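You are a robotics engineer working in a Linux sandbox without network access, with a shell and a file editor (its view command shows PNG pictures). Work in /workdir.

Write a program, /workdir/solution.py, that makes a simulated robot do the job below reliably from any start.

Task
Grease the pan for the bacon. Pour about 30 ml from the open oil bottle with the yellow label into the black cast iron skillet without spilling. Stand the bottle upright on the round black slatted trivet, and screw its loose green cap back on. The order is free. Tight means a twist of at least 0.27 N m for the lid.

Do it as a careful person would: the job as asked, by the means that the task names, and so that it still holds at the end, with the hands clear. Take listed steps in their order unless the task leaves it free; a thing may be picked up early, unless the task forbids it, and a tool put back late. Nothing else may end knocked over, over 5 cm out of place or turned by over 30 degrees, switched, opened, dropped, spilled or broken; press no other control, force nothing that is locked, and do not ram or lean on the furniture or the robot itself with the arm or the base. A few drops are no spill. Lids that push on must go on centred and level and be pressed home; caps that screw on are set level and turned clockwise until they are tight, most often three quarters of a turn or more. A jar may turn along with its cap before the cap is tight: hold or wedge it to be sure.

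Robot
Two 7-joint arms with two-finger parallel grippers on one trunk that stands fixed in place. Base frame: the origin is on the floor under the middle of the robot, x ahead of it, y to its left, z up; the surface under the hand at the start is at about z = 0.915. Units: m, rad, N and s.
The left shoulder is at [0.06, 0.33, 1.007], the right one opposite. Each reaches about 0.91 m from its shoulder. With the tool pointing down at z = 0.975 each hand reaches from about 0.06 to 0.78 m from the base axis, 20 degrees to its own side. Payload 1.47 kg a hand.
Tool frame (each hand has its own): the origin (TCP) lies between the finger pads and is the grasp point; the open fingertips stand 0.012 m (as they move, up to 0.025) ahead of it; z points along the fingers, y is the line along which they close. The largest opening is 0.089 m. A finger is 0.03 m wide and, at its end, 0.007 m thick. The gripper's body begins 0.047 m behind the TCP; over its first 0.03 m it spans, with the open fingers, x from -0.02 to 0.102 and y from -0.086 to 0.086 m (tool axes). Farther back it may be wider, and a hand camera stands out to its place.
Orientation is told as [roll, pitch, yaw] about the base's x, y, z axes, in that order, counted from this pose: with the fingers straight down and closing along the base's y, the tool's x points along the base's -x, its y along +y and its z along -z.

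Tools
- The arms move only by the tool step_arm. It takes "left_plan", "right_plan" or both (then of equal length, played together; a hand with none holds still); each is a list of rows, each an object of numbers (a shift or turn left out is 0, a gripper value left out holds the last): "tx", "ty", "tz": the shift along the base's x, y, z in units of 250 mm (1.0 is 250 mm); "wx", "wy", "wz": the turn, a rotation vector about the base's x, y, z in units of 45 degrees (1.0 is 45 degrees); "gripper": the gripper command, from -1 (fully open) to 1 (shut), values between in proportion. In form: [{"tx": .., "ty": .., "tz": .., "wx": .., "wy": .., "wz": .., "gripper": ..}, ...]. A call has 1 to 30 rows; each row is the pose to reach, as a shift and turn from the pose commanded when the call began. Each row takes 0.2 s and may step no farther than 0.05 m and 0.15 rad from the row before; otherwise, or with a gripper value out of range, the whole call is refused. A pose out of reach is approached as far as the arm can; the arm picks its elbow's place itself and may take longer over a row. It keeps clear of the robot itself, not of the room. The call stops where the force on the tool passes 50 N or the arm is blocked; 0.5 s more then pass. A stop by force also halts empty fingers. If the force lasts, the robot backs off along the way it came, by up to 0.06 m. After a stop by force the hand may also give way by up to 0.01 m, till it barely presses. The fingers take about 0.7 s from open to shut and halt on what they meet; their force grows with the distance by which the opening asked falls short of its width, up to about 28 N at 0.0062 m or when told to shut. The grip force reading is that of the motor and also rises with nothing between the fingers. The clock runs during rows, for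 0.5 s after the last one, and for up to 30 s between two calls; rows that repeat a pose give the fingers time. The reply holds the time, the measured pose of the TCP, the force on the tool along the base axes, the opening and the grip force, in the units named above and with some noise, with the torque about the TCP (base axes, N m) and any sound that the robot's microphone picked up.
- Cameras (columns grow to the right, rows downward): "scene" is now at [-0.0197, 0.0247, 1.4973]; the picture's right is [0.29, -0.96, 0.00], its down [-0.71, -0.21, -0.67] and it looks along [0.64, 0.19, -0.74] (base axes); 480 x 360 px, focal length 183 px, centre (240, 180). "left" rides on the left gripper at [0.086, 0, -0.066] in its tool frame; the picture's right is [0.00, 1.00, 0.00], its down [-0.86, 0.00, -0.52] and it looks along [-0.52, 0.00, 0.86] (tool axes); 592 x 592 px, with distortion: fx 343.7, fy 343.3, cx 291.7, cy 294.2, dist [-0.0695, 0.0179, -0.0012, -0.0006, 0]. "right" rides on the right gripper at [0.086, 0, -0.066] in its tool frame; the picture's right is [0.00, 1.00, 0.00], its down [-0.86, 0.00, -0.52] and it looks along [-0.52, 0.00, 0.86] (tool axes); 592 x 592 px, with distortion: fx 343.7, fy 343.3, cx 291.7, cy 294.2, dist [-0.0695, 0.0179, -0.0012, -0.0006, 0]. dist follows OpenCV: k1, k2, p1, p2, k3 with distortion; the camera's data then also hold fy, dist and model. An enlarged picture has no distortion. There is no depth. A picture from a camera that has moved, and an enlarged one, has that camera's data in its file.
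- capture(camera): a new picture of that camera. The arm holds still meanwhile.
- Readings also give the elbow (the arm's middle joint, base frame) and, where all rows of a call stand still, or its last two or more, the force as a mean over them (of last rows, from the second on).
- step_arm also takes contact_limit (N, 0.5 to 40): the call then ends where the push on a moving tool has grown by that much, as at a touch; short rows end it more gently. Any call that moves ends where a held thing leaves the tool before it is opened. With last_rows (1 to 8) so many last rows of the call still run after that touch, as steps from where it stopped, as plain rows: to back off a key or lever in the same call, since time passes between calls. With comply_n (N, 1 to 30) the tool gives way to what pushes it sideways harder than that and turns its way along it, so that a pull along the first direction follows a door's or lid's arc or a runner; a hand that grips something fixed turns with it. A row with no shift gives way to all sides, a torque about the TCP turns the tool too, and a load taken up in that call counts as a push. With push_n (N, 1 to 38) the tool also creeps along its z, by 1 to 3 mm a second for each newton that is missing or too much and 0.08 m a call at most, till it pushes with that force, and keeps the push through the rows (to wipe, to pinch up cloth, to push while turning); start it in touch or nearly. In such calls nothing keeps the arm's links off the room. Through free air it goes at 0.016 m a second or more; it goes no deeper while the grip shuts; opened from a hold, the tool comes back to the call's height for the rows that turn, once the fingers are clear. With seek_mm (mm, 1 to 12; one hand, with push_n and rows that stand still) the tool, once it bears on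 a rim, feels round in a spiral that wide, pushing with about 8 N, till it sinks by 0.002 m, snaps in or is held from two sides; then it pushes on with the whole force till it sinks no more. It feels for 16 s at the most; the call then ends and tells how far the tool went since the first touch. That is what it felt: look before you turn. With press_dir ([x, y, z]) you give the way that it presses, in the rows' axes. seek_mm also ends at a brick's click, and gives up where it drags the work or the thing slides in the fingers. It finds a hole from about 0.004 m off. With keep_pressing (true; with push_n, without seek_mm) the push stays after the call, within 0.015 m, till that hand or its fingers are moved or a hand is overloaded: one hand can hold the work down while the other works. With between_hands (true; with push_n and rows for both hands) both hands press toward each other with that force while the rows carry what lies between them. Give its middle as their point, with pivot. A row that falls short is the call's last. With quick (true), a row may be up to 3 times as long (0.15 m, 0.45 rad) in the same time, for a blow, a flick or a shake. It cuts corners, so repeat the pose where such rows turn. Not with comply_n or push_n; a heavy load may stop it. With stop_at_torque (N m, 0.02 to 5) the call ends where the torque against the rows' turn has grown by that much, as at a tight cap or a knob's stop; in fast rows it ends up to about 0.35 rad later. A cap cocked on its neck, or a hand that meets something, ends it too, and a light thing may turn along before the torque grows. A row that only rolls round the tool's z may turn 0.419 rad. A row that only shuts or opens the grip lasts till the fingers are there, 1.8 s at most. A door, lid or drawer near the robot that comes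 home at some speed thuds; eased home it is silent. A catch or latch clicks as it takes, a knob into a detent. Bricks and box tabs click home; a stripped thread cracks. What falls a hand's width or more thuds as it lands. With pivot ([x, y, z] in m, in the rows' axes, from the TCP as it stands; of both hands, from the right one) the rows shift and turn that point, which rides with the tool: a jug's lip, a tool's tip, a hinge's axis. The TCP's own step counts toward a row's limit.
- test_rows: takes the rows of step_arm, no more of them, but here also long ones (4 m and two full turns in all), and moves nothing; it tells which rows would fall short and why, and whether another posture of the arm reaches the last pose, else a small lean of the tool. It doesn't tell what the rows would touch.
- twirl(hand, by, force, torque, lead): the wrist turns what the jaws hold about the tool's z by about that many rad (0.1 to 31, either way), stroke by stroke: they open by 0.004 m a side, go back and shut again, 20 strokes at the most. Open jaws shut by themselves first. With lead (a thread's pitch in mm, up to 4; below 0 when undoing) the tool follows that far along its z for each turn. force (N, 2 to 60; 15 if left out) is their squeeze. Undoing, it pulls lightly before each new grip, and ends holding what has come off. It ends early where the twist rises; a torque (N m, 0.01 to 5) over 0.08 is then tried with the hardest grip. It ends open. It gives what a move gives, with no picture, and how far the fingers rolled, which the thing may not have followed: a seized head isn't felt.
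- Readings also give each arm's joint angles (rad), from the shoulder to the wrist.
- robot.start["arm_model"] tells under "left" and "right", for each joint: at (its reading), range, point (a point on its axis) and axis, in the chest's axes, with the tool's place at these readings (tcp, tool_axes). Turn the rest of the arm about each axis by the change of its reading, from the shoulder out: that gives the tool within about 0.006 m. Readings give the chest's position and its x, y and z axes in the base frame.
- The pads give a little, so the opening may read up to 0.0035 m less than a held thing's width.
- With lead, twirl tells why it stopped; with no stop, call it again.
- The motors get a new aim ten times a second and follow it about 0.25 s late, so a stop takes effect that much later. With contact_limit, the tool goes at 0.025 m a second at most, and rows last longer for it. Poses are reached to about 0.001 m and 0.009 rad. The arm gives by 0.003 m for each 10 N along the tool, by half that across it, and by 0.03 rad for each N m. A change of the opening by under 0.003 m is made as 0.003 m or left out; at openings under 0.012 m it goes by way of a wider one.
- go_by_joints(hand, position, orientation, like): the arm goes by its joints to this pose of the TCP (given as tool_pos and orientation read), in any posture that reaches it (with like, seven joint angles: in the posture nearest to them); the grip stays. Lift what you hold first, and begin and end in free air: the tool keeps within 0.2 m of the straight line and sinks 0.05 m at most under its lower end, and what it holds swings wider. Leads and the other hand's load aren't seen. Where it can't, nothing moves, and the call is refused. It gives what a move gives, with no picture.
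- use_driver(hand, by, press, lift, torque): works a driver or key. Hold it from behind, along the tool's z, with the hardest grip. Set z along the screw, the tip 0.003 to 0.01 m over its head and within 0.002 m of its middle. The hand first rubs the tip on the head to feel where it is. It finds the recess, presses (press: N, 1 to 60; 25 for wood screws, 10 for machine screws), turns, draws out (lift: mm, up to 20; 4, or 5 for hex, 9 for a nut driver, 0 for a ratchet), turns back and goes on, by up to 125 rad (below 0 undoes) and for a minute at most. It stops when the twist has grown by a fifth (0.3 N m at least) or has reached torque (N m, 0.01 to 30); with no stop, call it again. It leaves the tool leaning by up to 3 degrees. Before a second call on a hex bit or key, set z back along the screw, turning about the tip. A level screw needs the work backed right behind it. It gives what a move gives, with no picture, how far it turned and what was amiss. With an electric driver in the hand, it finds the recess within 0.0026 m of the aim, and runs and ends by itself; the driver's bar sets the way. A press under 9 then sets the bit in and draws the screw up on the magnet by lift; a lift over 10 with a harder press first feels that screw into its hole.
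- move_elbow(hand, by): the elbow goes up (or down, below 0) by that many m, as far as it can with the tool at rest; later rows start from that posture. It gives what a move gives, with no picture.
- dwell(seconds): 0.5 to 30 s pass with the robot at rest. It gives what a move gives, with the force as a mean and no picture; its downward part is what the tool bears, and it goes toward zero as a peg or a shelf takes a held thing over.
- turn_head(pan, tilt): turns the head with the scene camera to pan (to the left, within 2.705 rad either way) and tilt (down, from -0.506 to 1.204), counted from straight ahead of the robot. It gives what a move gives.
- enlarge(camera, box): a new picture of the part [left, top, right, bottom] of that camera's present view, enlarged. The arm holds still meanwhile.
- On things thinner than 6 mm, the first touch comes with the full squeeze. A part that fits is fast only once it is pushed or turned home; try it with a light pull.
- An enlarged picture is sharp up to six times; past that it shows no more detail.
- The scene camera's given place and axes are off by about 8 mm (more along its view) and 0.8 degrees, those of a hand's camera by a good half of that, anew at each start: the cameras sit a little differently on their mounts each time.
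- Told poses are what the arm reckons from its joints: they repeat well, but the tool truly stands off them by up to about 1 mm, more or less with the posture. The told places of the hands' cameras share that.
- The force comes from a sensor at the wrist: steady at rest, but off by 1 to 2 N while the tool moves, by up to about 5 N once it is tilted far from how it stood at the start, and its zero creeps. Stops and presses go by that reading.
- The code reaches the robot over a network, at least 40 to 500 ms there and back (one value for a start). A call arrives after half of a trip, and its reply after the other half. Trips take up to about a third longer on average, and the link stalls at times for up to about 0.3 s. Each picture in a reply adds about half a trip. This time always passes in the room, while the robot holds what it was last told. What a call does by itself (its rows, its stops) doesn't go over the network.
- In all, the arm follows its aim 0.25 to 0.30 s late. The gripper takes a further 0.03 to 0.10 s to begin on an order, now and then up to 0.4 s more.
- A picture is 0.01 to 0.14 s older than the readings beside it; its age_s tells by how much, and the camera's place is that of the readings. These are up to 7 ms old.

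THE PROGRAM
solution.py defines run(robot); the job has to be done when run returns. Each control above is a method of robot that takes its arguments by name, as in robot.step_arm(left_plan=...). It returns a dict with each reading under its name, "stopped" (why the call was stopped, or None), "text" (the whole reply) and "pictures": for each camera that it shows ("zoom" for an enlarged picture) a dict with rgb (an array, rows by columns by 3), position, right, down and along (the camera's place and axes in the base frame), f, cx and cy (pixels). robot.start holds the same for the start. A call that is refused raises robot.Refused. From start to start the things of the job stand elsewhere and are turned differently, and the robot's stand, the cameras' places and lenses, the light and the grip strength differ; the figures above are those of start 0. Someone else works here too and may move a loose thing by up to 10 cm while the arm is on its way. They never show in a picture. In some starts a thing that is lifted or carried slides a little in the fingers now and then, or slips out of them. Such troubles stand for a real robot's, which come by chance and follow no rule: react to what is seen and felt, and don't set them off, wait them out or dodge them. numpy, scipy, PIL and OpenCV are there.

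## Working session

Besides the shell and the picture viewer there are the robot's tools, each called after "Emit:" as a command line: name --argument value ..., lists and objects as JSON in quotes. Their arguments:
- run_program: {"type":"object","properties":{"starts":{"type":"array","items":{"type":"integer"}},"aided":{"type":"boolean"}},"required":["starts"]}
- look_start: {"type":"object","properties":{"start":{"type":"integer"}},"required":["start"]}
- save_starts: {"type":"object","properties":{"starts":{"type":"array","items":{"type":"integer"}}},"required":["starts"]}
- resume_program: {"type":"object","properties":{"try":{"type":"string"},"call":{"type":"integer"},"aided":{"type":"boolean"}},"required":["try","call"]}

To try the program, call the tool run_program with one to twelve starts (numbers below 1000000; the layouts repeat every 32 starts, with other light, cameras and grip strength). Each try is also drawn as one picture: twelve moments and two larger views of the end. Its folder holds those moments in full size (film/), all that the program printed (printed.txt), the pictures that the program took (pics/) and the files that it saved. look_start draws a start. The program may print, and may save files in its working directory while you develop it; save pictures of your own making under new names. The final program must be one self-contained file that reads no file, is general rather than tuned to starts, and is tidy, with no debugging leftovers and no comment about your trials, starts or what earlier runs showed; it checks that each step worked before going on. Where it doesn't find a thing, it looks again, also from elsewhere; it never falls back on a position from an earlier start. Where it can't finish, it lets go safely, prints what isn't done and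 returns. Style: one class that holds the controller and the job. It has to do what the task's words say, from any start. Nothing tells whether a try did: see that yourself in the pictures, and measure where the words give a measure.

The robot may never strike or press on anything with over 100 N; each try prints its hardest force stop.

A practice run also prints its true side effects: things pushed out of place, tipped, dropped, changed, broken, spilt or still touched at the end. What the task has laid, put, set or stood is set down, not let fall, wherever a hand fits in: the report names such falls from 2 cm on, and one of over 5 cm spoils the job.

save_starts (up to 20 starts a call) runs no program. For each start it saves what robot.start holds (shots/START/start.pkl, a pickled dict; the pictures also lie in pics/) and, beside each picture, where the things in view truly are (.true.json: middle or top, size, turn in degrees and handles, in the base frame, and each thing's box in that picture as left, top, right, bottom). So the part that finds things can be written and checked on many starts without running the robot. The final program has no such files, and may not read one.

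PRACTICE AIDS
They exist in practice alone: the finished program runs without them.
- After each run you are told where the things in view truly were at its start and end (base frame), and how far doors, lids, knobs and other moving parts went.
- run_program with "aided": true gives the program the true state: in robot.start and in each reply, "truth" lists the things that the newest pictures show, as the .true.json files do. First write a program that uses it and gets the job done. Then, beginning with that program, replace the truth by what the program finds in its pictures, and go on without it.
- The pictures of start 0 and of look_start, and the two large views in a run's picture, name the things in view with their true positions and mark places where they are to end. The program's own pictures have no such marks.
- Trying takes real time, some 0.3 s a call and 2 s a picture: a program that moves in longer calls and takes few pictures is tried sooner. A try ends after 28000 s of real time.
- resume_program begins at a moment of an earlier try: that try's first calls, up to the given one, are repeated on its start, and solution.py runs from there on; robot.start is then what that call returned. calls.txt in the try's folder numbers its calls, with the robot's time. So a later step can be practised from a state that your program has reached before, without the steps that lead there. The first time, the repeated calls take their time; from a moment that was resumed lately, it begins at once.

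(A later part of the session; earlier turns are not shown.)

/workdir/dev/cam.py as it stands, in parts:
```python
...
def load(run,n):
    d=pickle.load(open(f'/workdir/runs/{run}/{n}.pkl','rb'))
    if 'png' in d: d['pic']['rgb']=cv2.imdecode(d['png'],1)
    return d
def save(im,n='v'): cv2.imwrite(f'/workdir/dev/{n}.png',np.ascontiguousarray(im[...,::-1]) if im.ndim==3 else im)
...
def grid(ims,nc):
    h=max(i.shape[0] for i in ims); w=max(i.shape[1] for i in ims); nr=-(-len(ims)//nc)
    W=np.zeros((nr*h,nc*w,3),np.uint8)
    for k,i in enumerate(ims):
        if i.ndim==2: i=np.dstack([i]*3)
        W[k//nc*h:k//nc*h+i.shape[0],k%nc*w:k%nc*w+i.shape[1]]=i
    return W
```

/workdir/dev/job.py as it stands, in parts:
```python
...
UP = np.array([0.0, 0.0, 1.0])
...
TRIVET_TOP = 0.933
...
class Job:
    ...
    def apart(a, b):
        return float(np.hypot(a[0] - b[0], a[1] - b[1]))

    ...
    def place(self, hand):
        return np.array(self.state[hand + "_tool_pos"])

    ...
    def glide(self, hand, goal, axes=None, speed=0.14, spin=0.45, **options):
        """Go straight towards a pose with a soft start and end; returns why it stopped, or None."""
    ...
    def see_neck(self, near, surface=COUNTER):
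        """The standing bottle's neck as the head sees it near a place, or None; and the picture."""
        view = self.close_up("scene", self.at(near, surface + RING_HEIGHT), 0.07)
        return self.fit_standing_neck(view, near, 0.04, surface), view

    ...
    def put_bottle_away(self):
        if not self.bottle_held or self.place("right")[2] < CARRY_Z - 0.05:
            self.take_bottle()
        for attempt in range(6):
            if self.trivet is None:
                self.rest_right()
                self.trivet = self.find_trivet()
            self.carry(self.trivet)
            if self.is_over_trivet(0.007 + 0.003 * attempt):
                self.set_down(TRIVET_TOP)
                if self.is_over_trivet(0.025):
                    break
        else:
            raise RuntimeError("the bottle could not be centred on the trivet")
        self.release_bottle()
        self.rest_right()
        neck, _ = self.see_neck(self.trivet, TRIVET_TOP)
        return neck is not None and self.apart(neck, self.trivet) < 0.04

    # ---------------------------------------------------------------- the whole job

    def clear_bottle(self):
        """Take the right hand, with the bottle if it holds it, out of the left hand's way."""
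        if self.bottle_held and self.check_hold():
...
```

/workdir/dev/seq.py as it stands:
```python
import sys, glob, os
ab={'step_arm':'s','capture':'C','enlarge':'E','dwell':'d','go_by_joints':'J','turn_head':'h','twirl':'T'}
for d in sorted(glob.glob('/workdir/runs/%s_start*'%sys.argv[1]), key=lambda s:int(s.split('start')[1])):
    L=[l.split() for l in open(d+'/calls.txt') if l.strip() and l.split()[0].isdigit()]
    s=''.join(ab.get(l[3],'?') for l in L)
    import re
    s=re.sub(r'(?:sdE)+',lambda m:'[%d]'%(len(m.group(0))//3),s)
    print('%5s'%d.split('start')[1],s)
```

```bash
cd /workdir; awk '$1>48 && $1<75' runs/033_start35216/trace.txt | cut -c1-170 | grep -v "TRUE"; echo; awk '$1>232 && $1<300' runs/033_start3202/trace.txt | cut -c1-330; cd dev; python - <<'E'
import cam, glob
f=sorted(glob.glob('/workdir/runs/033_start3202/v*.pkl'))
ims=[cam.load('033_start3202',x.split('/')[-1][:-4])['pic']['rgb'] for x in f[-2:]]
cam.save(cam.grid(ims,2))
E
```

```text
  49.2     search calibrate_hand_camera [-0.0011, 0.0068, 0.0101] 89.64 
  49.2      search fit_pan [0.6614, -0.0258, 0.928] 0.50 
  49.2    fit_pan (<view 16>,[0.6616, -0.0117, 0.928],0.08,0.38) -> [0.6614, -0.0258, 0.928]
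  49.2   watch_pan ([0.6616, -0.0117, 0.928]) -> [0.6614, -0.0258, 0.928]
  56.3       search fit_ring [0.6415, -0.0266, 1.1493] 0.79 
  56.3     fit_ring (<view 17>,[0.6283, -0.0129, 1.1446],(0,0.04,0.04),<arr>) -> [0.6415, -0.0266, 1.1493]
  56.3    check_hold (left) -> True
  56.3      search fit_pan [0.6599, -0.0237, 0.928] 0.51 
  56.3    fit_pan (<view 18>,[0.6614, -0.0258, 0.928],0.12,0.36) -> [0.6599, -0.0237, 0.928]
  56.3   aim ([0.6614, -0.0258, 0.928],1.187) -> [0.6599, -0.0237, 0.928]
  58.3    weight (1) -> 7.02
  58.3      search fit_pan [0.6708, -0.0224, 0.928] 0.51 
  58.3    fit_pan (<view 19>,[0.6599, -0.0237, 0.928],0.012,0.28) -> [0.6708, -0.0224, 0.928]
  58.3        search fit_ring [0.6405, -0.0255, 1.1492] 0.79 
  58.3      fit_ring (<view 20>,[0.6269, -0.0205, 1.1453],(0,0.04,0.04),<arr>) -> [0.6405, -0.0255, 1.1492]
  58.3     check_hold (left) -> True
  58.3       search fit_pan [0.6704, -0.0221, 0.928] 0.50 
  58.3     fit_pan (<view 21>,[0.6599, -0.0237, 0.928],0.12,0.36) -> [0.6704, -0.0221, 0.928]
  60.1        search fit_ring [0.6505, -0.0134, 1.1493] 0.79 
  60.1      fit_ring (<view 22>,[0.6375, -0.0081, 1.1456],(0,0.04,0.04),<arr>) -> [0.6505, -0.0134, 1.1493]
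  60.1     check_hold (left) -> True
  60.1       search fit_pan [0.6701, -0.0215, 0.928] 0.48 
  60.1     fit_pan (<view 23>,[0.6704, -0.0221, 0.928],0.12,0.36) -> [0.6701, -0.0215, 0.928]
  60.1    aim ([0.6599, -0.0237, 0.928],1.187) -> [0.6701, -0.0215, 0.928]
  60.1      search fit_pan [0.6702, -0.0217, 0.928] 0.49 
  60.1    fit_pan (<view 24>,[0.6701, -0.0215, 0.928],0.012,0.28) -> [0.6702, -0.0217, 0.928]
  63.2    dose (0,1) -> None
  64.8    weight (1) -> 6.99
  64.8      search fit_pan [0.6701, -0.0217, 0.928] 0.51 
  64.8    fit_pan (<view 25>,[0.6701, -0.0215, 0.928],0.012,0.28) -> [0.6701, -0.0217, 0.928]
  64.8    puddle_ml (<arr>) -> 0
  67.4    dose (0.01745,1) -> None
  68.9    weight (1) -> 7.05
  68.9      search fit_pan [0.6695, -0.0207, 0.928] 0.50 
  68.9    fit_pan (<view 26>,[0.6701, -0.0215, 0.928],0.012,0.28) -> [0.6695, -0.0207, 0.928]
  68.9    puddle_ml (<arr>) -> 0
  71.5    dose (0.01745,1) -> None
  73.0    weight (1) -> 6.93
  73.0      search fit_pan [0.6704, -0.0224, 0.928] 0.50 
  73.0    fit_pan (<view 27>,[0.6701, -0.0215, 0.928],0.012,0.28) -> [0.6704, -0.0224, 0.928]
  73.0    puddle_ml (<arr>) -> 0

 233.6    TRUE bottle [0.442, 0.104, 1.052] 93.0 1 in hand [0.033, 0.0006, 0.0043]
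 233.6    TRUE lid [0.441, 0.107, 1.227] -175.0 3 in hand [-0.0002, 0.0005, 0.0248]
 233.6      search fit_cap [0.4409, 0.1061, 1.2259] 0.79 
 233.6    see_cap_in_hand (<view 46>) -> True
 233.6      search fit_ring [0.4436, 0.1042, 1.1695] 0.65 
 233.6    fit_ring (<view 46>,[0.4404, 0.106, 1.1695],(0.022,0.022,0),<arr>) -> [0.4436, 0.1042, 1.1695]
 233.6   locate_neck () -> [0.4411, 0.1035]
 237.8    TRUE bottle [0.442, 0.104, 1.052] 93.0 0 in hand [0.033, 0.0005, 0.0043]
 237.8    TRUE lid [0.441, 0.104, 1.204] -175.0 3 in hand [-0.0003, 0.0002, 0.0255]
 237.8      search fit_cap [0.4407, 0.1036, 1.2036] 0.81 
 237.8    see_cap_in_hand (<view 47>) -> True
 240.7    CALL 139 step_arm [0.4405, 0.0997, 1.0189] [0.442, 0.1034, 1.2228] ["stopped in row 8 (left hand): the force on the tool changed by as much as was asked; the commanded pose now lies on the row's line, as far along as the tool got"]
 240.7     TRUE lid [0.442, 0.104, 1.198] -175.0 2 in hand [0.0002, 0.0005, 0.0248]
 240.7       search fit_cap [0.4422, 0.1033, 1.1972] 0.80 
 240.7     see_cap_in_hand (<view 48>) -> True
 240.7    cap_is_seated () -> False
 259.5    CALL 141 step_arm [0.4407, 0.0998, 1.0188] [0.4415, 0.103, 1.2106] ['the left tool went since the first touch: [0.0004, -0.0003, 0.0]']
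 259.5     TRUE lid [0.442, 0.104, 1.186] -175.0 0 in hand [-0.0004, 0.0009, 0.0246]
 259.5       search fit_cap [0.4417, 0.1032, 1.1845] 0.69 
 259.5     see_cap_in_hand (<view 49>) -> True
 259.5    cap_is_seated () -> True
 259.5   seat_cap ([0.4411, 0.1035]) -> True
 262.2    grip (left,0.046) -> 0.0462
```

View /workdir/dev/v.png

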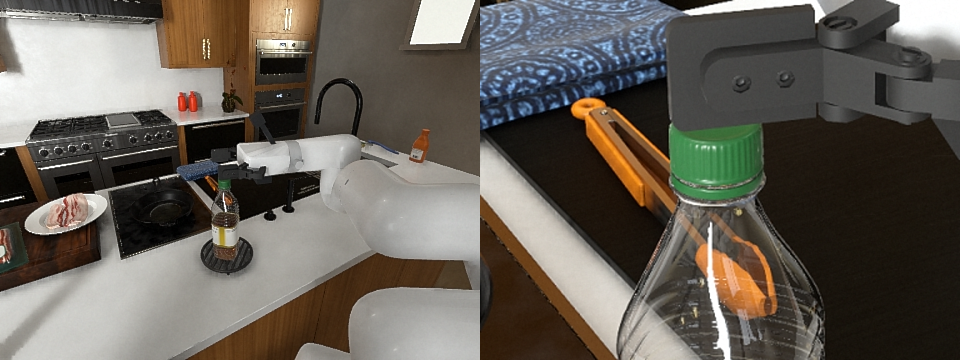

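```bash
cd /workdir; python - <<'E'
s=open('dev/job.py').read()
old='''        neck, _ = self.see_neck(self.trivet, TRIVET_TOP)
        return neck is not None and self.apart(neck, self.trivet) < 0.04
'''
new='''        neck, _ = self.see_neck(self.trivet, TRIVET_TOP)
        if neck is None:
            # The resting fingers may hide the cap from the head.
            self.glide("right", self.place("right") + 0.06 * UP)
            neck, _ = self.see_neck(self.trivet, TRIVET_TOP)
        return neck is not None and self.apart(neck, self.trivet) < 0.04
'''
assert old in s
open('dev/job.py','w').write(s.replace(old,new))
E
awk 'length>120' dev/job.py; cp dev/job.py solution.py; cp dev/job.py dev/job_v6.py; python -c "import solution"; python -c "print([n%32 for n in (41618,44819,48023,51225,54426,57628,60829,64030,67202,70416,73611,76800)])"
```

```text
[18, 19, 23, 25, 26, 28, 29, 30, 2, 16, 11, 0]
```

Emit:
run_program --starts '[41618,44819,48023,51225,54426,57628,60829,64030,67202,70416,73611,76800]'

```text
start 41618: the program ran to its end; ended at 313 s after 177 calls; force stops 0; side effects: none; picture: runs/034_start41618/film.png
truly, at the start (base frame, m): sunflower oil bottle middle [0.475, 0.059, 1.051], turned -134.0 degrees; cast iron skillet middle [0.822, -0.05, 0.954], turned 39.0 degrees; trivet top [0.37, -0.232, 0.933], turned -114.0 degrees; lid middle [0.36, -0.03, 0.924], turned -90.0 degrees; trivet middle [0.37, -0.232, 0.924], turned -114.0 degrees; pepper mill middle [0.4, 0.4, 1.005], turned -90.0 degrees
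truly, at the end (base frame, m): sunflower oil bottle middle [0.375, -0.228, 1.069], turned -100.0 degrees; cast iron skillet middle [0.822, -0.05, 0.954], turned 39.0 degrees; lid middle [0.375, -0.228, 1.201], turned -76.0 degrees; pepper mill middle [0.4, 0.4, 1.005], turned -90.0 degrees; trivet middle [0.37, -0.232, 0.924], turned -114.0 degrees
truly, parts that move: disposer button slides from 0 (shut) to 6 (open) mm: -0 at the start, -0 to -0 on the way, -0 at the end; soap pump slides from 0 (shut) to 14 (open) mm: -0 at the start, -0 to -0 on the way, -0 at the end
About 29 ml of oil are in the skillet.
All done.

start 44819: the program ran to its end; ended at 299 s after 166 calls; force stops 0; side effects: none; picture: runs/034_start44819/film.png
truly, at the start (base frame, m): sunflower oil bottle middle [0.367, 0.203, 1.051], turned -109.0 degrees; cast iron skillet middle [0.781, -0.074, 0.954], turned 9.0 degrees; trivet top [0.361, -0.376, 0.933], turned 151.0 degrees; trivet middle [0.361, -0.376, 0.924], turned 151.0 degrees; lid middle [0.31, 0.02, 0.924], turned -90.0 degrees; soap pump middle [0.534, -0.562, 1.053], slid to -0.0 (shut 0.0, open 0.014); soap spout collar middle [0.534, -0.546, 1.031], turned to 0.0 degrees (shut 0.0, open 60.0); disposer button middle [0.528, -0.442, 0.933], slid to -0.0 (shut 0.0, open 0.006); pepper mill middle [0.35, 0.45, 1.005], turned -90.0 degrees
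truly, at the end (base frame, m): sunflower oil bottle middle [0.363, -0.374, 1.069], turned -122.0 degrees; cast iron skillet middle [0.781, -0.074, 0.954], turned 9.0 degrees; lid middle [0.363, -0.374, 1.201], turned -101.0 degrees; pepper mill middle [0.35, 0.45, 1.005], turned -90.0 degrees; soap pump middle [0.534, -0.562, 1.053], slid to -0.0 (shut 0.0, open 0.014); trivet middle [0.361, -0.376, 0.924], turned 150.0 degrees; soap spout collar middle [0.534, -0.546, 1.031], turned to 0.0 degrees (shut 0.0, open 60.0)
truly, parts that move: soap pump slides from 0 (shut) to 14 (open) mm: -0 at the start, -0 to -0 on the way, -0 at the end; soap spout collar turns from 0 (shut) to 60 (open) degrees: 0 at the start, 0 to 0 on the way, 0 at the end; disposer button slides from 0 (shut) to 6 (open) mm: -0 at the start, -0 to -0 on the way, -0 at the end; tap lever turns from 0 (shut) to 60 (open) degrees: -0 at the start, -0 to -0 on the way, -0 at the end
About 31 ml of oil are in the skillet.
All done.

start 48023: the program ran to its end; ended at 408 s after 204 calls; force stops 0; side effects: none; picture: runs/034_start48023/film.png
truly, at the start (base frame, m): sunflower oil bottle middle [0.54, 0.043, 1.051], turned 120.0 degrees; cast iron skillet middle [0.843, -0.084, 0.954], turned -171.0 degrees; trivet top [0.446, -0.243, 0.933], turned 89.0 degrees; lid middle [0.36, 0.02, 0.924], turned -90.0 degrees; trivet middle [0.446, -0.243, 0.924], turned 89.0 degrees
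truly, at the end (base frame, m): sunflower oil bottle middle [0.441, -0.232, 1.069], turned 117.0 degrees; cast iron skillet middle [0.843, -0.084, 0.954], turned -171.0 degrees; lid middle [0.441, -0.232, 1.201], turned -97.0 degrees; pepper mill middle [0.4, 0.45, 1.005], turned -90.0 degrees; trivet middle [0.446, -0.243, 0.924], turned 89.0 degrees; soap pump middle [0.584, -0.562, 1.053], slid to -0.0 (shut 0.0, open 0.014); disposer button middle [0.578, -0.442, 0.933], slid to -0.0 (shut 0.0, open 0.006)
truly, parts that move: soap pump slides from 0 (shut) to 14 (open) mm: -0 at the start, -0 to -0 on the way, -0 at the end; soap spout collar turns from 0 (shut) to 60 (open) degrees: 0 at the start, 0 to 0 on the way, 0 at the end; disposer button slides from 0 (shut) to 6 (open) mm: -0 at the start, -0 to -0 on the way, -0 at the end; large zone key slides from 0 (shut) to 2 (open) mm: -0 at the start, -0 to -0 on the way, -0 at the end; hob minus key slides from 0 (shut) to 2 (open) mm: -0 at the start, -0 to -0 on the way, -0 at the end; hob plus key slides from 0 (shut) to 2 (open) mm: -0 at the start, -0 to -0 on the way, -0 at the end; small zone key slides from 0 (shut) to 2 (open) mm: -0 at the start, -0 to -0 on the way, -0 at the end
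About 29 ml of oil are in the skillet.
All done.

start 51225: the program ran to its end; ended at 305 s after 177 calls; force stops 0; side effects: none; picture: runs/034_start51225/film.png
truly, at the start (base frame, m): sunflower oil bottle middle [0.489, 0.231, 1.051], turned -169.0 degrees; cast iron skillet middle [0.761, -0.139, 0.954], turned 10.0 degrees; trivet top [0.363, -0.357, 0.933], turned -154.0 degrees; lid middle [0.36, -0.03, 0.924], turned -90.0 degrees; pepper mill middle [0.4, 0.4, 1.005], turned -90.0 degrees
truly, at the end (base frame, m): sunflower oil bottle middle [0.368, -0.355, 1.069], turned 160.0 degrees; cast iron skillet middle [0.761, -0.139, 0.954], turned 10.0 degrees; lid middle [0.368, -0.355, 1.201], turned -97.0 degrees; pepper mill middle [0.4, 0.4, 1.005], turned -90.0 degrees; trivet middle [0.363, -0.357, 0.924], turned -154.0 degrees
truly, parts that move: soap pump slides from 0 (shut) to 14 (open) mm: -0 at the start, -0 to -0 on the way, -0 at the end; disposer button slides from 0 (shut) to 6 (open) mm: -0 at the start, -0 to -0 on the way, -0 at the end; soap spout collar turns from 0 (shut) to 60 (open) degrees: 0 at the start, 0 to 0 on the way, 0 at the end
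About 32 ml of oil are in the skillet.
All done.

start 54426: the program ran to its end; ended at 296 s after 165 calls; force stops 0; side effects: none; picture: runs/034_start54426/film.png
truly, at the start (base frame, m): sunflower oil bottle middle [0.482, 0.348, 1.051], turned 34.0 degrees; cast iron skillet middle [0.772, 0.0, 0.954], turned 39.0 degrees; trivet top [0.321, -0.307, 0.933], turned 80.0 degrees; lid middle [0.31, 0.02, 0.924], turned -90.0 degrees; pepper mill middle [0.35, 0.45, 1.005], turned -90.0 degrees
truly, at the end (base frame, m): sunflower oil bottle middle [0.323, -0.301, 1.069], turned 32.0 degrees; cast iron skillet middle [0.772, 0.0, 0.954], turned 39.0 degrees; lid middle [0.323, -0.301, 1.201], turned -75.0 degrees; pepper mill middle [0.35, 0.45, 1.005], turned -90.0 degrees; trivet middle [0.321, -0.307, 0.924], turned 80.0 degrees; soap pump middle [0.534, -0.562, 1.053], slid to -0.0 (shut 0.0, open 0.014); soap spout collar middle [0.534, -0.546, 1.031], turned to 0.0 degrees (shut 0.0, open 60.0); disposer button middle [0.528, -0.442, 0.933], slid to -0.0 (shut 0.0, open 0.006)
truly, parts that move: soap pump slides from 0 (shut) to 14 (open) mm: -0 at the start, -0 to -0 on the way, -0 at the end; disposer button slides from 0 (shut) to 6 (open) mm: -0 at the start, -0 to -0 on the way, -0 at the end; soap spout collar turns from 0 (shut) to 60 (open) degrees: 0 at the start, 0 to 0 on the way, 0 at the end
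About 30 ml of oil are in the skillet.
All done.

start 57628: the program ran to its end; ended at 296 s after 168 calls; force stops 0; side effects: none; picture: runs/034_start57628/film.png
truly, at the start (base frame, m): sunflower oil bottle middle [0.254, 0.13, 1.051], turned 45.0 degrees; cast iron skillet middle [0.777, -0.034, 0.954], turned 175.0 degrees; trivet top [0.414, -0.207, 0.933], turned -97.0 degrees; lid middle [0.31, 0.02, 0.924], turned -90.0 degrees; trivet middle [0.414, -0.207, 0.924], turned -97.0 degrees; pepper mill middle [0.35, 0.45, 1.005], turned -90.0 degrees
truly, at the end (base frame, m): sunflower oil bottle middle [0.414, -0.197, 1.069], turned -5.0 degrees; cast iron skillet middle [0.777, -0.034, 0.954], turned 175.0 degrees; lid middle [0.414, -0.197, 1.201], turned -91.0 degrees; pepper mill middle [0.35, 0.45, 1.005], turned -90.0 degrees; trivet middle [0.414, -0.207, 0.924], turned -97.0 degrees; soap pump middle [0.534, -0.562, 1.053], slid to -0.0 (shut 0.0, open 0.014); disposer button middle [0.528, -0.442, 0.933], slid to -0.0 (shut 0.0, open 0.006)
truly, parts that move: soap pump slides from 0 (shut) to 14 (open) mm: -0 at the start, -0 to -0 on the way, -0 at the end; soap spout collar turns from 0 (shut) to 60 (open) degrees: 0 at the start, 0 to 0 on the way, 0 at the end; disposer button slides from 0 (shut) to 6 (open) mm: -0 at the start, -0 to -0 on the way, -0 at the end; hob minus key slides from 0 (shut) to 2 (open) mm: -0 at the start, -0 to -0 on the way, -0 at the end; large zone key slides from 0 (shut) to 2 (open) mm: -0 at the start, -0 to -0 on the way, -0 at the end; hob plus key slides from 0 (shut) to 2 (open) mm: -0 at the start, -0 to -0 on the way, -0 at the end
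About 29 ml of oil are in the skillet.
All done.

start 60829: the program ran to its end; ended at 311 s after 174 calls; force stops 0; side effects: none; picture: runs/034_start60829/film.png
truly, at the start (base frame, m): sunflower oil bottle middle [0.429, 0.018, 1.051], turned -144.0 degrees; cast iron skillet middle [0.772, -0.05, 0.954], turned 39.0 degrees; trivet top [0.324, -0.288, 0.933], turned -156.0 degrees; lid middle [0.31, -0.03, 0.924], turned -90.0 degrees; trivet middle [0.324, -0.288, 0.924], turned -156.0 degrees; pepper mill middle [0.35, 0.4, 1.005], turned -90.0 degrees
truly, at the end (base frame, m): sunflower oil bottle middle [0.324, -0.282, 1.069], turned -139.0 degrees; cast iron skillet middle [0.772, -0.05, 0.954], turned 39.0 degrees; lid middle [0.324, -0.282, 1.201], turned -78.0 degrees; pepper mill middle [0.35, 0.4, 1.005], turned -90.0 degrees; trivet middle [0.324, -0.288, 0.924], turned -156.0 degrees
truly, parts that move: disposer button slides from 0 (shut) to 6 (open) mm: -0 at the start, -0 to -0 on the way, -0 at the end; soap spout collar turns from 0 (shut) to 60 (open) degrees: 0 at the start, 0 to 0 on the way, 0 at the end; soap pump slides from 0 (shut) to 14 (open) mm: -0 at the start, -0 to -0 on the way, -0 at the end
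About 31 ml of oil are in the skillet.
All done.

start 64030: the program ran to its end; ended at 292 s after 175 calls; force stops 0; side effects: none; picture: runs/034_start64030/film.png
truly, at the start (base frame, m): sunflower oil bottle middle [0.427, 0.16, 1.051], turned 177.0 degrees; cast iron skillet middle [0.955, -0.213, 0.954], turned -6.0 degrees; trivet top [0.54, -0.236, 0.933], turned -162.0 degrees; lid middle [0.51, -0.08, 0.924], turned -90.0 degrees
truly, at the end (base frame, m): sunflower oil bottle middle [0.549, -0.229, 1.069], turned 147.0 degrees; cast iron skillet middle [0.955, -0.213, 0.954], turned -6.0 degrees; trivet top [0.54, -0.236, 0.933], turned -162.0 degrees; lid middle [0.549, -0.229, 1.201], turned -110.0 degrees; trivet middle [0.54, -0.236, 0.924], turned -162.0 degrees; pepper mill middle [0.55, 0.35, 1.005], turned -90.0 degrees
truly, parts that move: disposer button slides from 0 (shut) to 6 (open) mm: -0 at the start, -0 to -0 on the way, -0 at the end; soap spout collar turns from 0 (shut) to 60 (open) degrees: 0 at the start, 0 to 0 on the way, 0 at the end; soap pump slides from 0 (shut) to 14 (open) mm: -0 at the start, -0 to -0 on the way, -0 at the end
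About 30 ml of oil are in the skillet.
All done.

start 67202: the program ran to its end; ended at 395 s after 178 calls; force stops 0; side effects: none; picture: runs/034_start67202/film.png
truly, at the start (base frame, m): sunflower oil bottle middle [0.454, 0.197, 1.051], turned 109.0 degrees; cast iron skillet middle [0.965, -0.213, 0.954], turned -6.0 degrees; trivet top [0.567, -0.331, 0.933], turned 133.0 degrees; lid middle [0.46, -0.13, 0.924], turned -90.0 degrees; pepper mill middle [0.5, 0.3, 1.005], turned -90.0 degrees
truly, at the end (base frame, m): sunflower oil bottle middle [0.581, -0.329, 1.069], turned 62.0 degrees; cast iron skillet middle [0.965, -0.213, 0.954], turned -6.0 degrees; trivet top [0.567, -0.331, 0.933], turned 133.0 degrees; lid middle [0.581, -0.329, 1.201], turned -124.0 degrees; trivet middle [0.567, -0.331, 0.924], turned 133.0 degrees; pepper mill middle [0.5, 0.3, 1.005], turned -90.0 degrees
truly, parts that move: disposer button slides from 0 (shut) to 6 (open) mm: -0 at the start, -0 to -0 on the way, -0 at the end; soap pump slides from 0 (shut) to 14 (open) mm: -0 at the start, -0 to -0 on the way, -0 at the end
About 32 ml of oil are in the skillet.
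All done.

start 70416: the program ran to its end; ended at 392 s after 186 calls; force stops 0; side effects: none; picture: runs/034_start70416/film.png
truly, at the start (base frame, m): sunflower oil bottle middle [0.42, 0.202, 1.051], turned 29.0 degrees; cast iron skillet middle [0.665, -0.07, 0.954], turned -91.0 degrees; trivet top [0.349, -0.177, 0.933], turned -84.0 degrees; trivet middle [0.349, -0.177, 0.924], turned -84.0 degrees; lid middle [0.31, 0.02, 0.924], turned -90.0 degrees; pepper mill middle [0.35, 0.45, 1.005], turned -90.0 degrees
truly, at the end (base frame, m): sunflower oil bottle middle [0.35, -0.169, 1.069], turned 49.0 degrees; cast iron skillet middle [0.665, -0.07, 0.954], turned -91.0 degrees; lid middle [0.35, -0.169, 1.201], turned -63.0 degrees; pepper mill middle [0.35, 0.45, 1.005], turned -90.0 degrees; trivet middle [0.349, -0.177, 0.924], turned -84.0 degrees; soap pump middle [0.534, -0.562, 1.053], slid to -0.0 (shut 0.0, open 0.014); disposer button middle [0.528, -0.442, 0.933], slid to -0.0 (shut 0.0, open 0.006)
truly, parts that move: soap pump slides from 0 (shut) to 14 (open) mm: -0 at the start, -0 to -0 on the way, -0 at the end; soap spout collar turns from 0 (shut) to 60 (open) degrees: 0 at the start, 0 to 0 on the way, 0 at the end; disposer button slides from 0 (shut) to 6 (open) mm: -0 at the start, -0 to -0 on the way, -0 at the end
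About 30 ml of oil are in the skillet.
All done.

start 73611: the program ran to its end; ended at 273 s after 166 calls; force stops 0; side effects: none; picture: runs/034_start73611/film.png
truly, at the start (base frame, m): sunflower oil bottle middle [0.436, 0.17, 1.051], turned -54.0 degrees; cast iron skillet middle [0.822, 0.05, 0.954], turned 39.0 degrees; trivet top [0.335, -0.084, 0.933], turned 97.0 degrees; trivet middle [0.335, -0.084, 0.924], turned 97.0 degrees; lid middle [0.36, 0.07, 0.924], turned -90.0 degrees
truly, at the end (base frame, m): sunflower oil bottle middle [0.321, -0.067, 1.069], turned -35.0 degrees; cast iron skillet middle [0.822, 0.05, 0.954], turned 39.0 degrees; trivet top [0.335, -0.084, 0.933], turned 97.0 degrees; lid middle [0.321, -0.067, 1.201], turned -60.0 degrees; pepper mill middle [0.4, 0.5, 1.005], turned -90.0 degrees; soap pump middle [0.584, -0.512, 1.053], slid to -0.0 (shut 0.0, open 0.014); disposer button middle [0.578, -0.392, 0.933], slid to -0.0 (shut 0.0, open 0.006); trivet middle [0.335, -0.084, 0.924], turned 97.0 degrees
truly, parts that move: soap pump slides from 0 (shut) to 14 (open) mm: -0 at the start, -0 to -0 on the way, -0 at the end; soap spout collar turns from 0 (shut) to 60 (open) degrees: 0 at the start, 0 to 0 on the way, 0 at the end; disposer button slides from 0 (shut) to 6 (open) mm: -0 at the start, -0 to -0 on the way, -0 at the end
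About 30 ml of oil are in the skillet.
All done.

start 76800: the program ran to its end; ended at 299 s after 164 calls; force stops 0; side effects: none; picture: runs/034_start76800/film.png
truly, at the start (base frame, m): sunflower oil bottle middle [0.443, 0.144, 1.051], turned 51.0 degrees; cast iron skillet middle [0.772, 0.05, 0.954], turned 39.0 degrees; trivet top [0.35, -0.093, 0.933], turned 85.0 degrees; trivet middle [0.35, -0.093, 0.924], turned 85.0 degrees; lid middle [0.31, 0.07, 0.924], turned -90.0 degrees; pepper mill middle [0.35, 0.5, 1.005], turned -90.0 degrees
truly, at the end (base frame, m): sunflower oil bottle middle [0.348, -0.087, 1.069], turned 87.0 degrees; cast iron skillet middle [0.772, 0.05, 0.954], turned 39.0 degrees; lid middle [0.348, -0.087, 1.201], turned -60.0 degrees; pepper mill middle [0.35, 0.5, 1.005], turned -90.0 degrees; soap pump middle [0.534, -0.512, 1.053], slid to -0.0 (shut 0.0, open 0.014); disposer button middle [0.528, -0.392, 0.933], slid to -0.0 (shut 0.0, open 0.006); trivet middle [0.35, -0.093, 0.924], turned 85.0 degrees
truly, parts that move: soap pump slides from 0 (shut) to 14 (open) mm: -0 at the start, -0 to -0 on the way, -0 at the end; disposer button slides from 0 (shut) to 6 (open) mm: -0 at the start, -0 to -0 on the way, -0 at the end
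About 30 ml of oil are in the skillet.
All done.
```

```bash
cd /workdir; cat > dev/ends.py <<'E'
import glob, os, json, cv2, numpy as np, sys
tiles=[]
for d in sorted(glob.glob('/workdir/runs/%s_start*'%sys.argv[1]), key=lambda s:int(s.split('start')[1])):
    end=cv2.resize(cv2.imread(sorted(glob.glob(d+'/film/*.png'))[-1]),(320,240))
    best=None
    for z in sorted(glob.glob(d+'/pics/*_zoom.json')):
        j=json.load(open(z))
        if j['position'][0]>0.3 and j['position'][1]>0.05: best=z
    im=cv2.imread(best.replace('.json','.png')); im=cv2.resize((255*(im/255.)**0.55).astype(np.uint8),(240,240))
    t=np.hstack([end,im]); cv2.putText(t,d.split('_')[1],(5,18),0,0.6,(0,255,255),2); tiles.append(t)
while len(tiles)%3: tiles.append(tiles[0]*0)
cv2.imwrite('/workdir/dev/ends.png',np.vstack([np.hstack(tiles[i:i+3]) for i in range(0,len(tiles),3)]))
E
python dev/ends.py 034; python dev/seq.py 034 | sed 's/hCE/e/g'; cat runs/034_*/printed.txt | sort | uniq -c
```

```text
41618 JsJhCehCessCsCsEsEdssedseJsCEssEEdE[11]ssssJsehCCCCssCsCssssssCsCsssessdsdsesdsdsdsdsdsCsCsCsCsCsssTsssJEsesehCsehCssdsdCsssse
44819 JsJhCehCessCsCsEsEdssedseJsCEssEEdE[10]ssssJsehCCCCssCsCssssssCsCsssessdsdsesdsdsdsdsCsCssCsCssssTsssJEsesehCssdsdCsssse
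48023 JsJhCehCessCsCsEsEdssedseJsCEssEEdE[11]ssssJsehCCCCssCsCssssssCsCsssessdsdsesdsdsdsdsCsCsCsCssTsssJEsessdsdesEsdssessdsdesEsdssesehCssdsdehCsssse
51225 JsJhCehCessCsCsEsEdssedseJsCEssEEdE[11]ssssJsehCCCCssCsCssssssCsCsssessdsdesEsdsdsdsdsCsCsssCsCsCssTsssJEsesehCsehCssdsdCsssse
54426 JsJhCehCessCsCsEsEdssedseJsCEssEEdE[8]ssssJsehCCCCssCsCssssssCsCsssessdsdsesdsdsdsdsCsCsCsCsCssTsssJEsesehCsehCssdsdCsssse
57628 JsJhCehCessCsCsEsEdssedseJsCEssEEdE[11]ssssJsehCCCCssCsCsssssssCsCsssessdsdesEsdsdsdsdsCsCsCsCssTsssJEsesehCssdsdCsssse
60829 JsJhCehCessCsCssEsEdssedseJsCEssEEdE[10]ssssJsehCCCCssCsCssssssCsCsssessdsdesEsdsdsdsdsdsCsCsCsCsssTsssJEsesehCsehCssdsdCsssse
64030 JsJhCehCessCsCsssEsEdssedseJsCEssCEEdE[9]ssssJsehCCCCssCsCssssssssCsCsssessdsdsesdsdsdsdsdsdsCsCsCsCssTsssJEsesehCsehCssdsdCsssse
67202 JsJhCehCessCsCsEsEdssedseJsCEssEEdE[11]ssssJsehCCCCssCsCssssssssCsCsssessdsdsesdsdsdsdsCsCsCsCsCssssTsssJEsesehCsehCssdsdCsssse
70416 JsJCehCessCsCsEsEdssessdsdesEsdssedseJsCEssEEdE[10]ssssJsehCCCCssCsCsssssssCsCsssessdsdsesdsdsdsdsCsCsssCsCsCssssTsssJEsesehCssdsdCsssse
73611 JsJhCehCessCsCsEsEdssedseJsCEssEEdE[10]ssssJsehCCCCssCsCssssssCsCsssessdsdesEsdsdsdsdsCsCsCsCsCssTsssJEsesehCssdsdCsssse
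76800 JsJhCehCessCsCsEsEdssedseJsCEssEEdE[9]ssssJsehCCCCssCsCssssssssCsCsssessdsdsesdsdsdsdsCsCsCsCsCssTsssJEsesehCssdsdCsssse
      3 About 29 ml of oil are in the skillet.
      5 About 30 ml of oil are in the skillet.
      2 About 31 ml of oil are in the skillet.
      2 About 32 ml of oil are in the skillet.
     12 All done.
```

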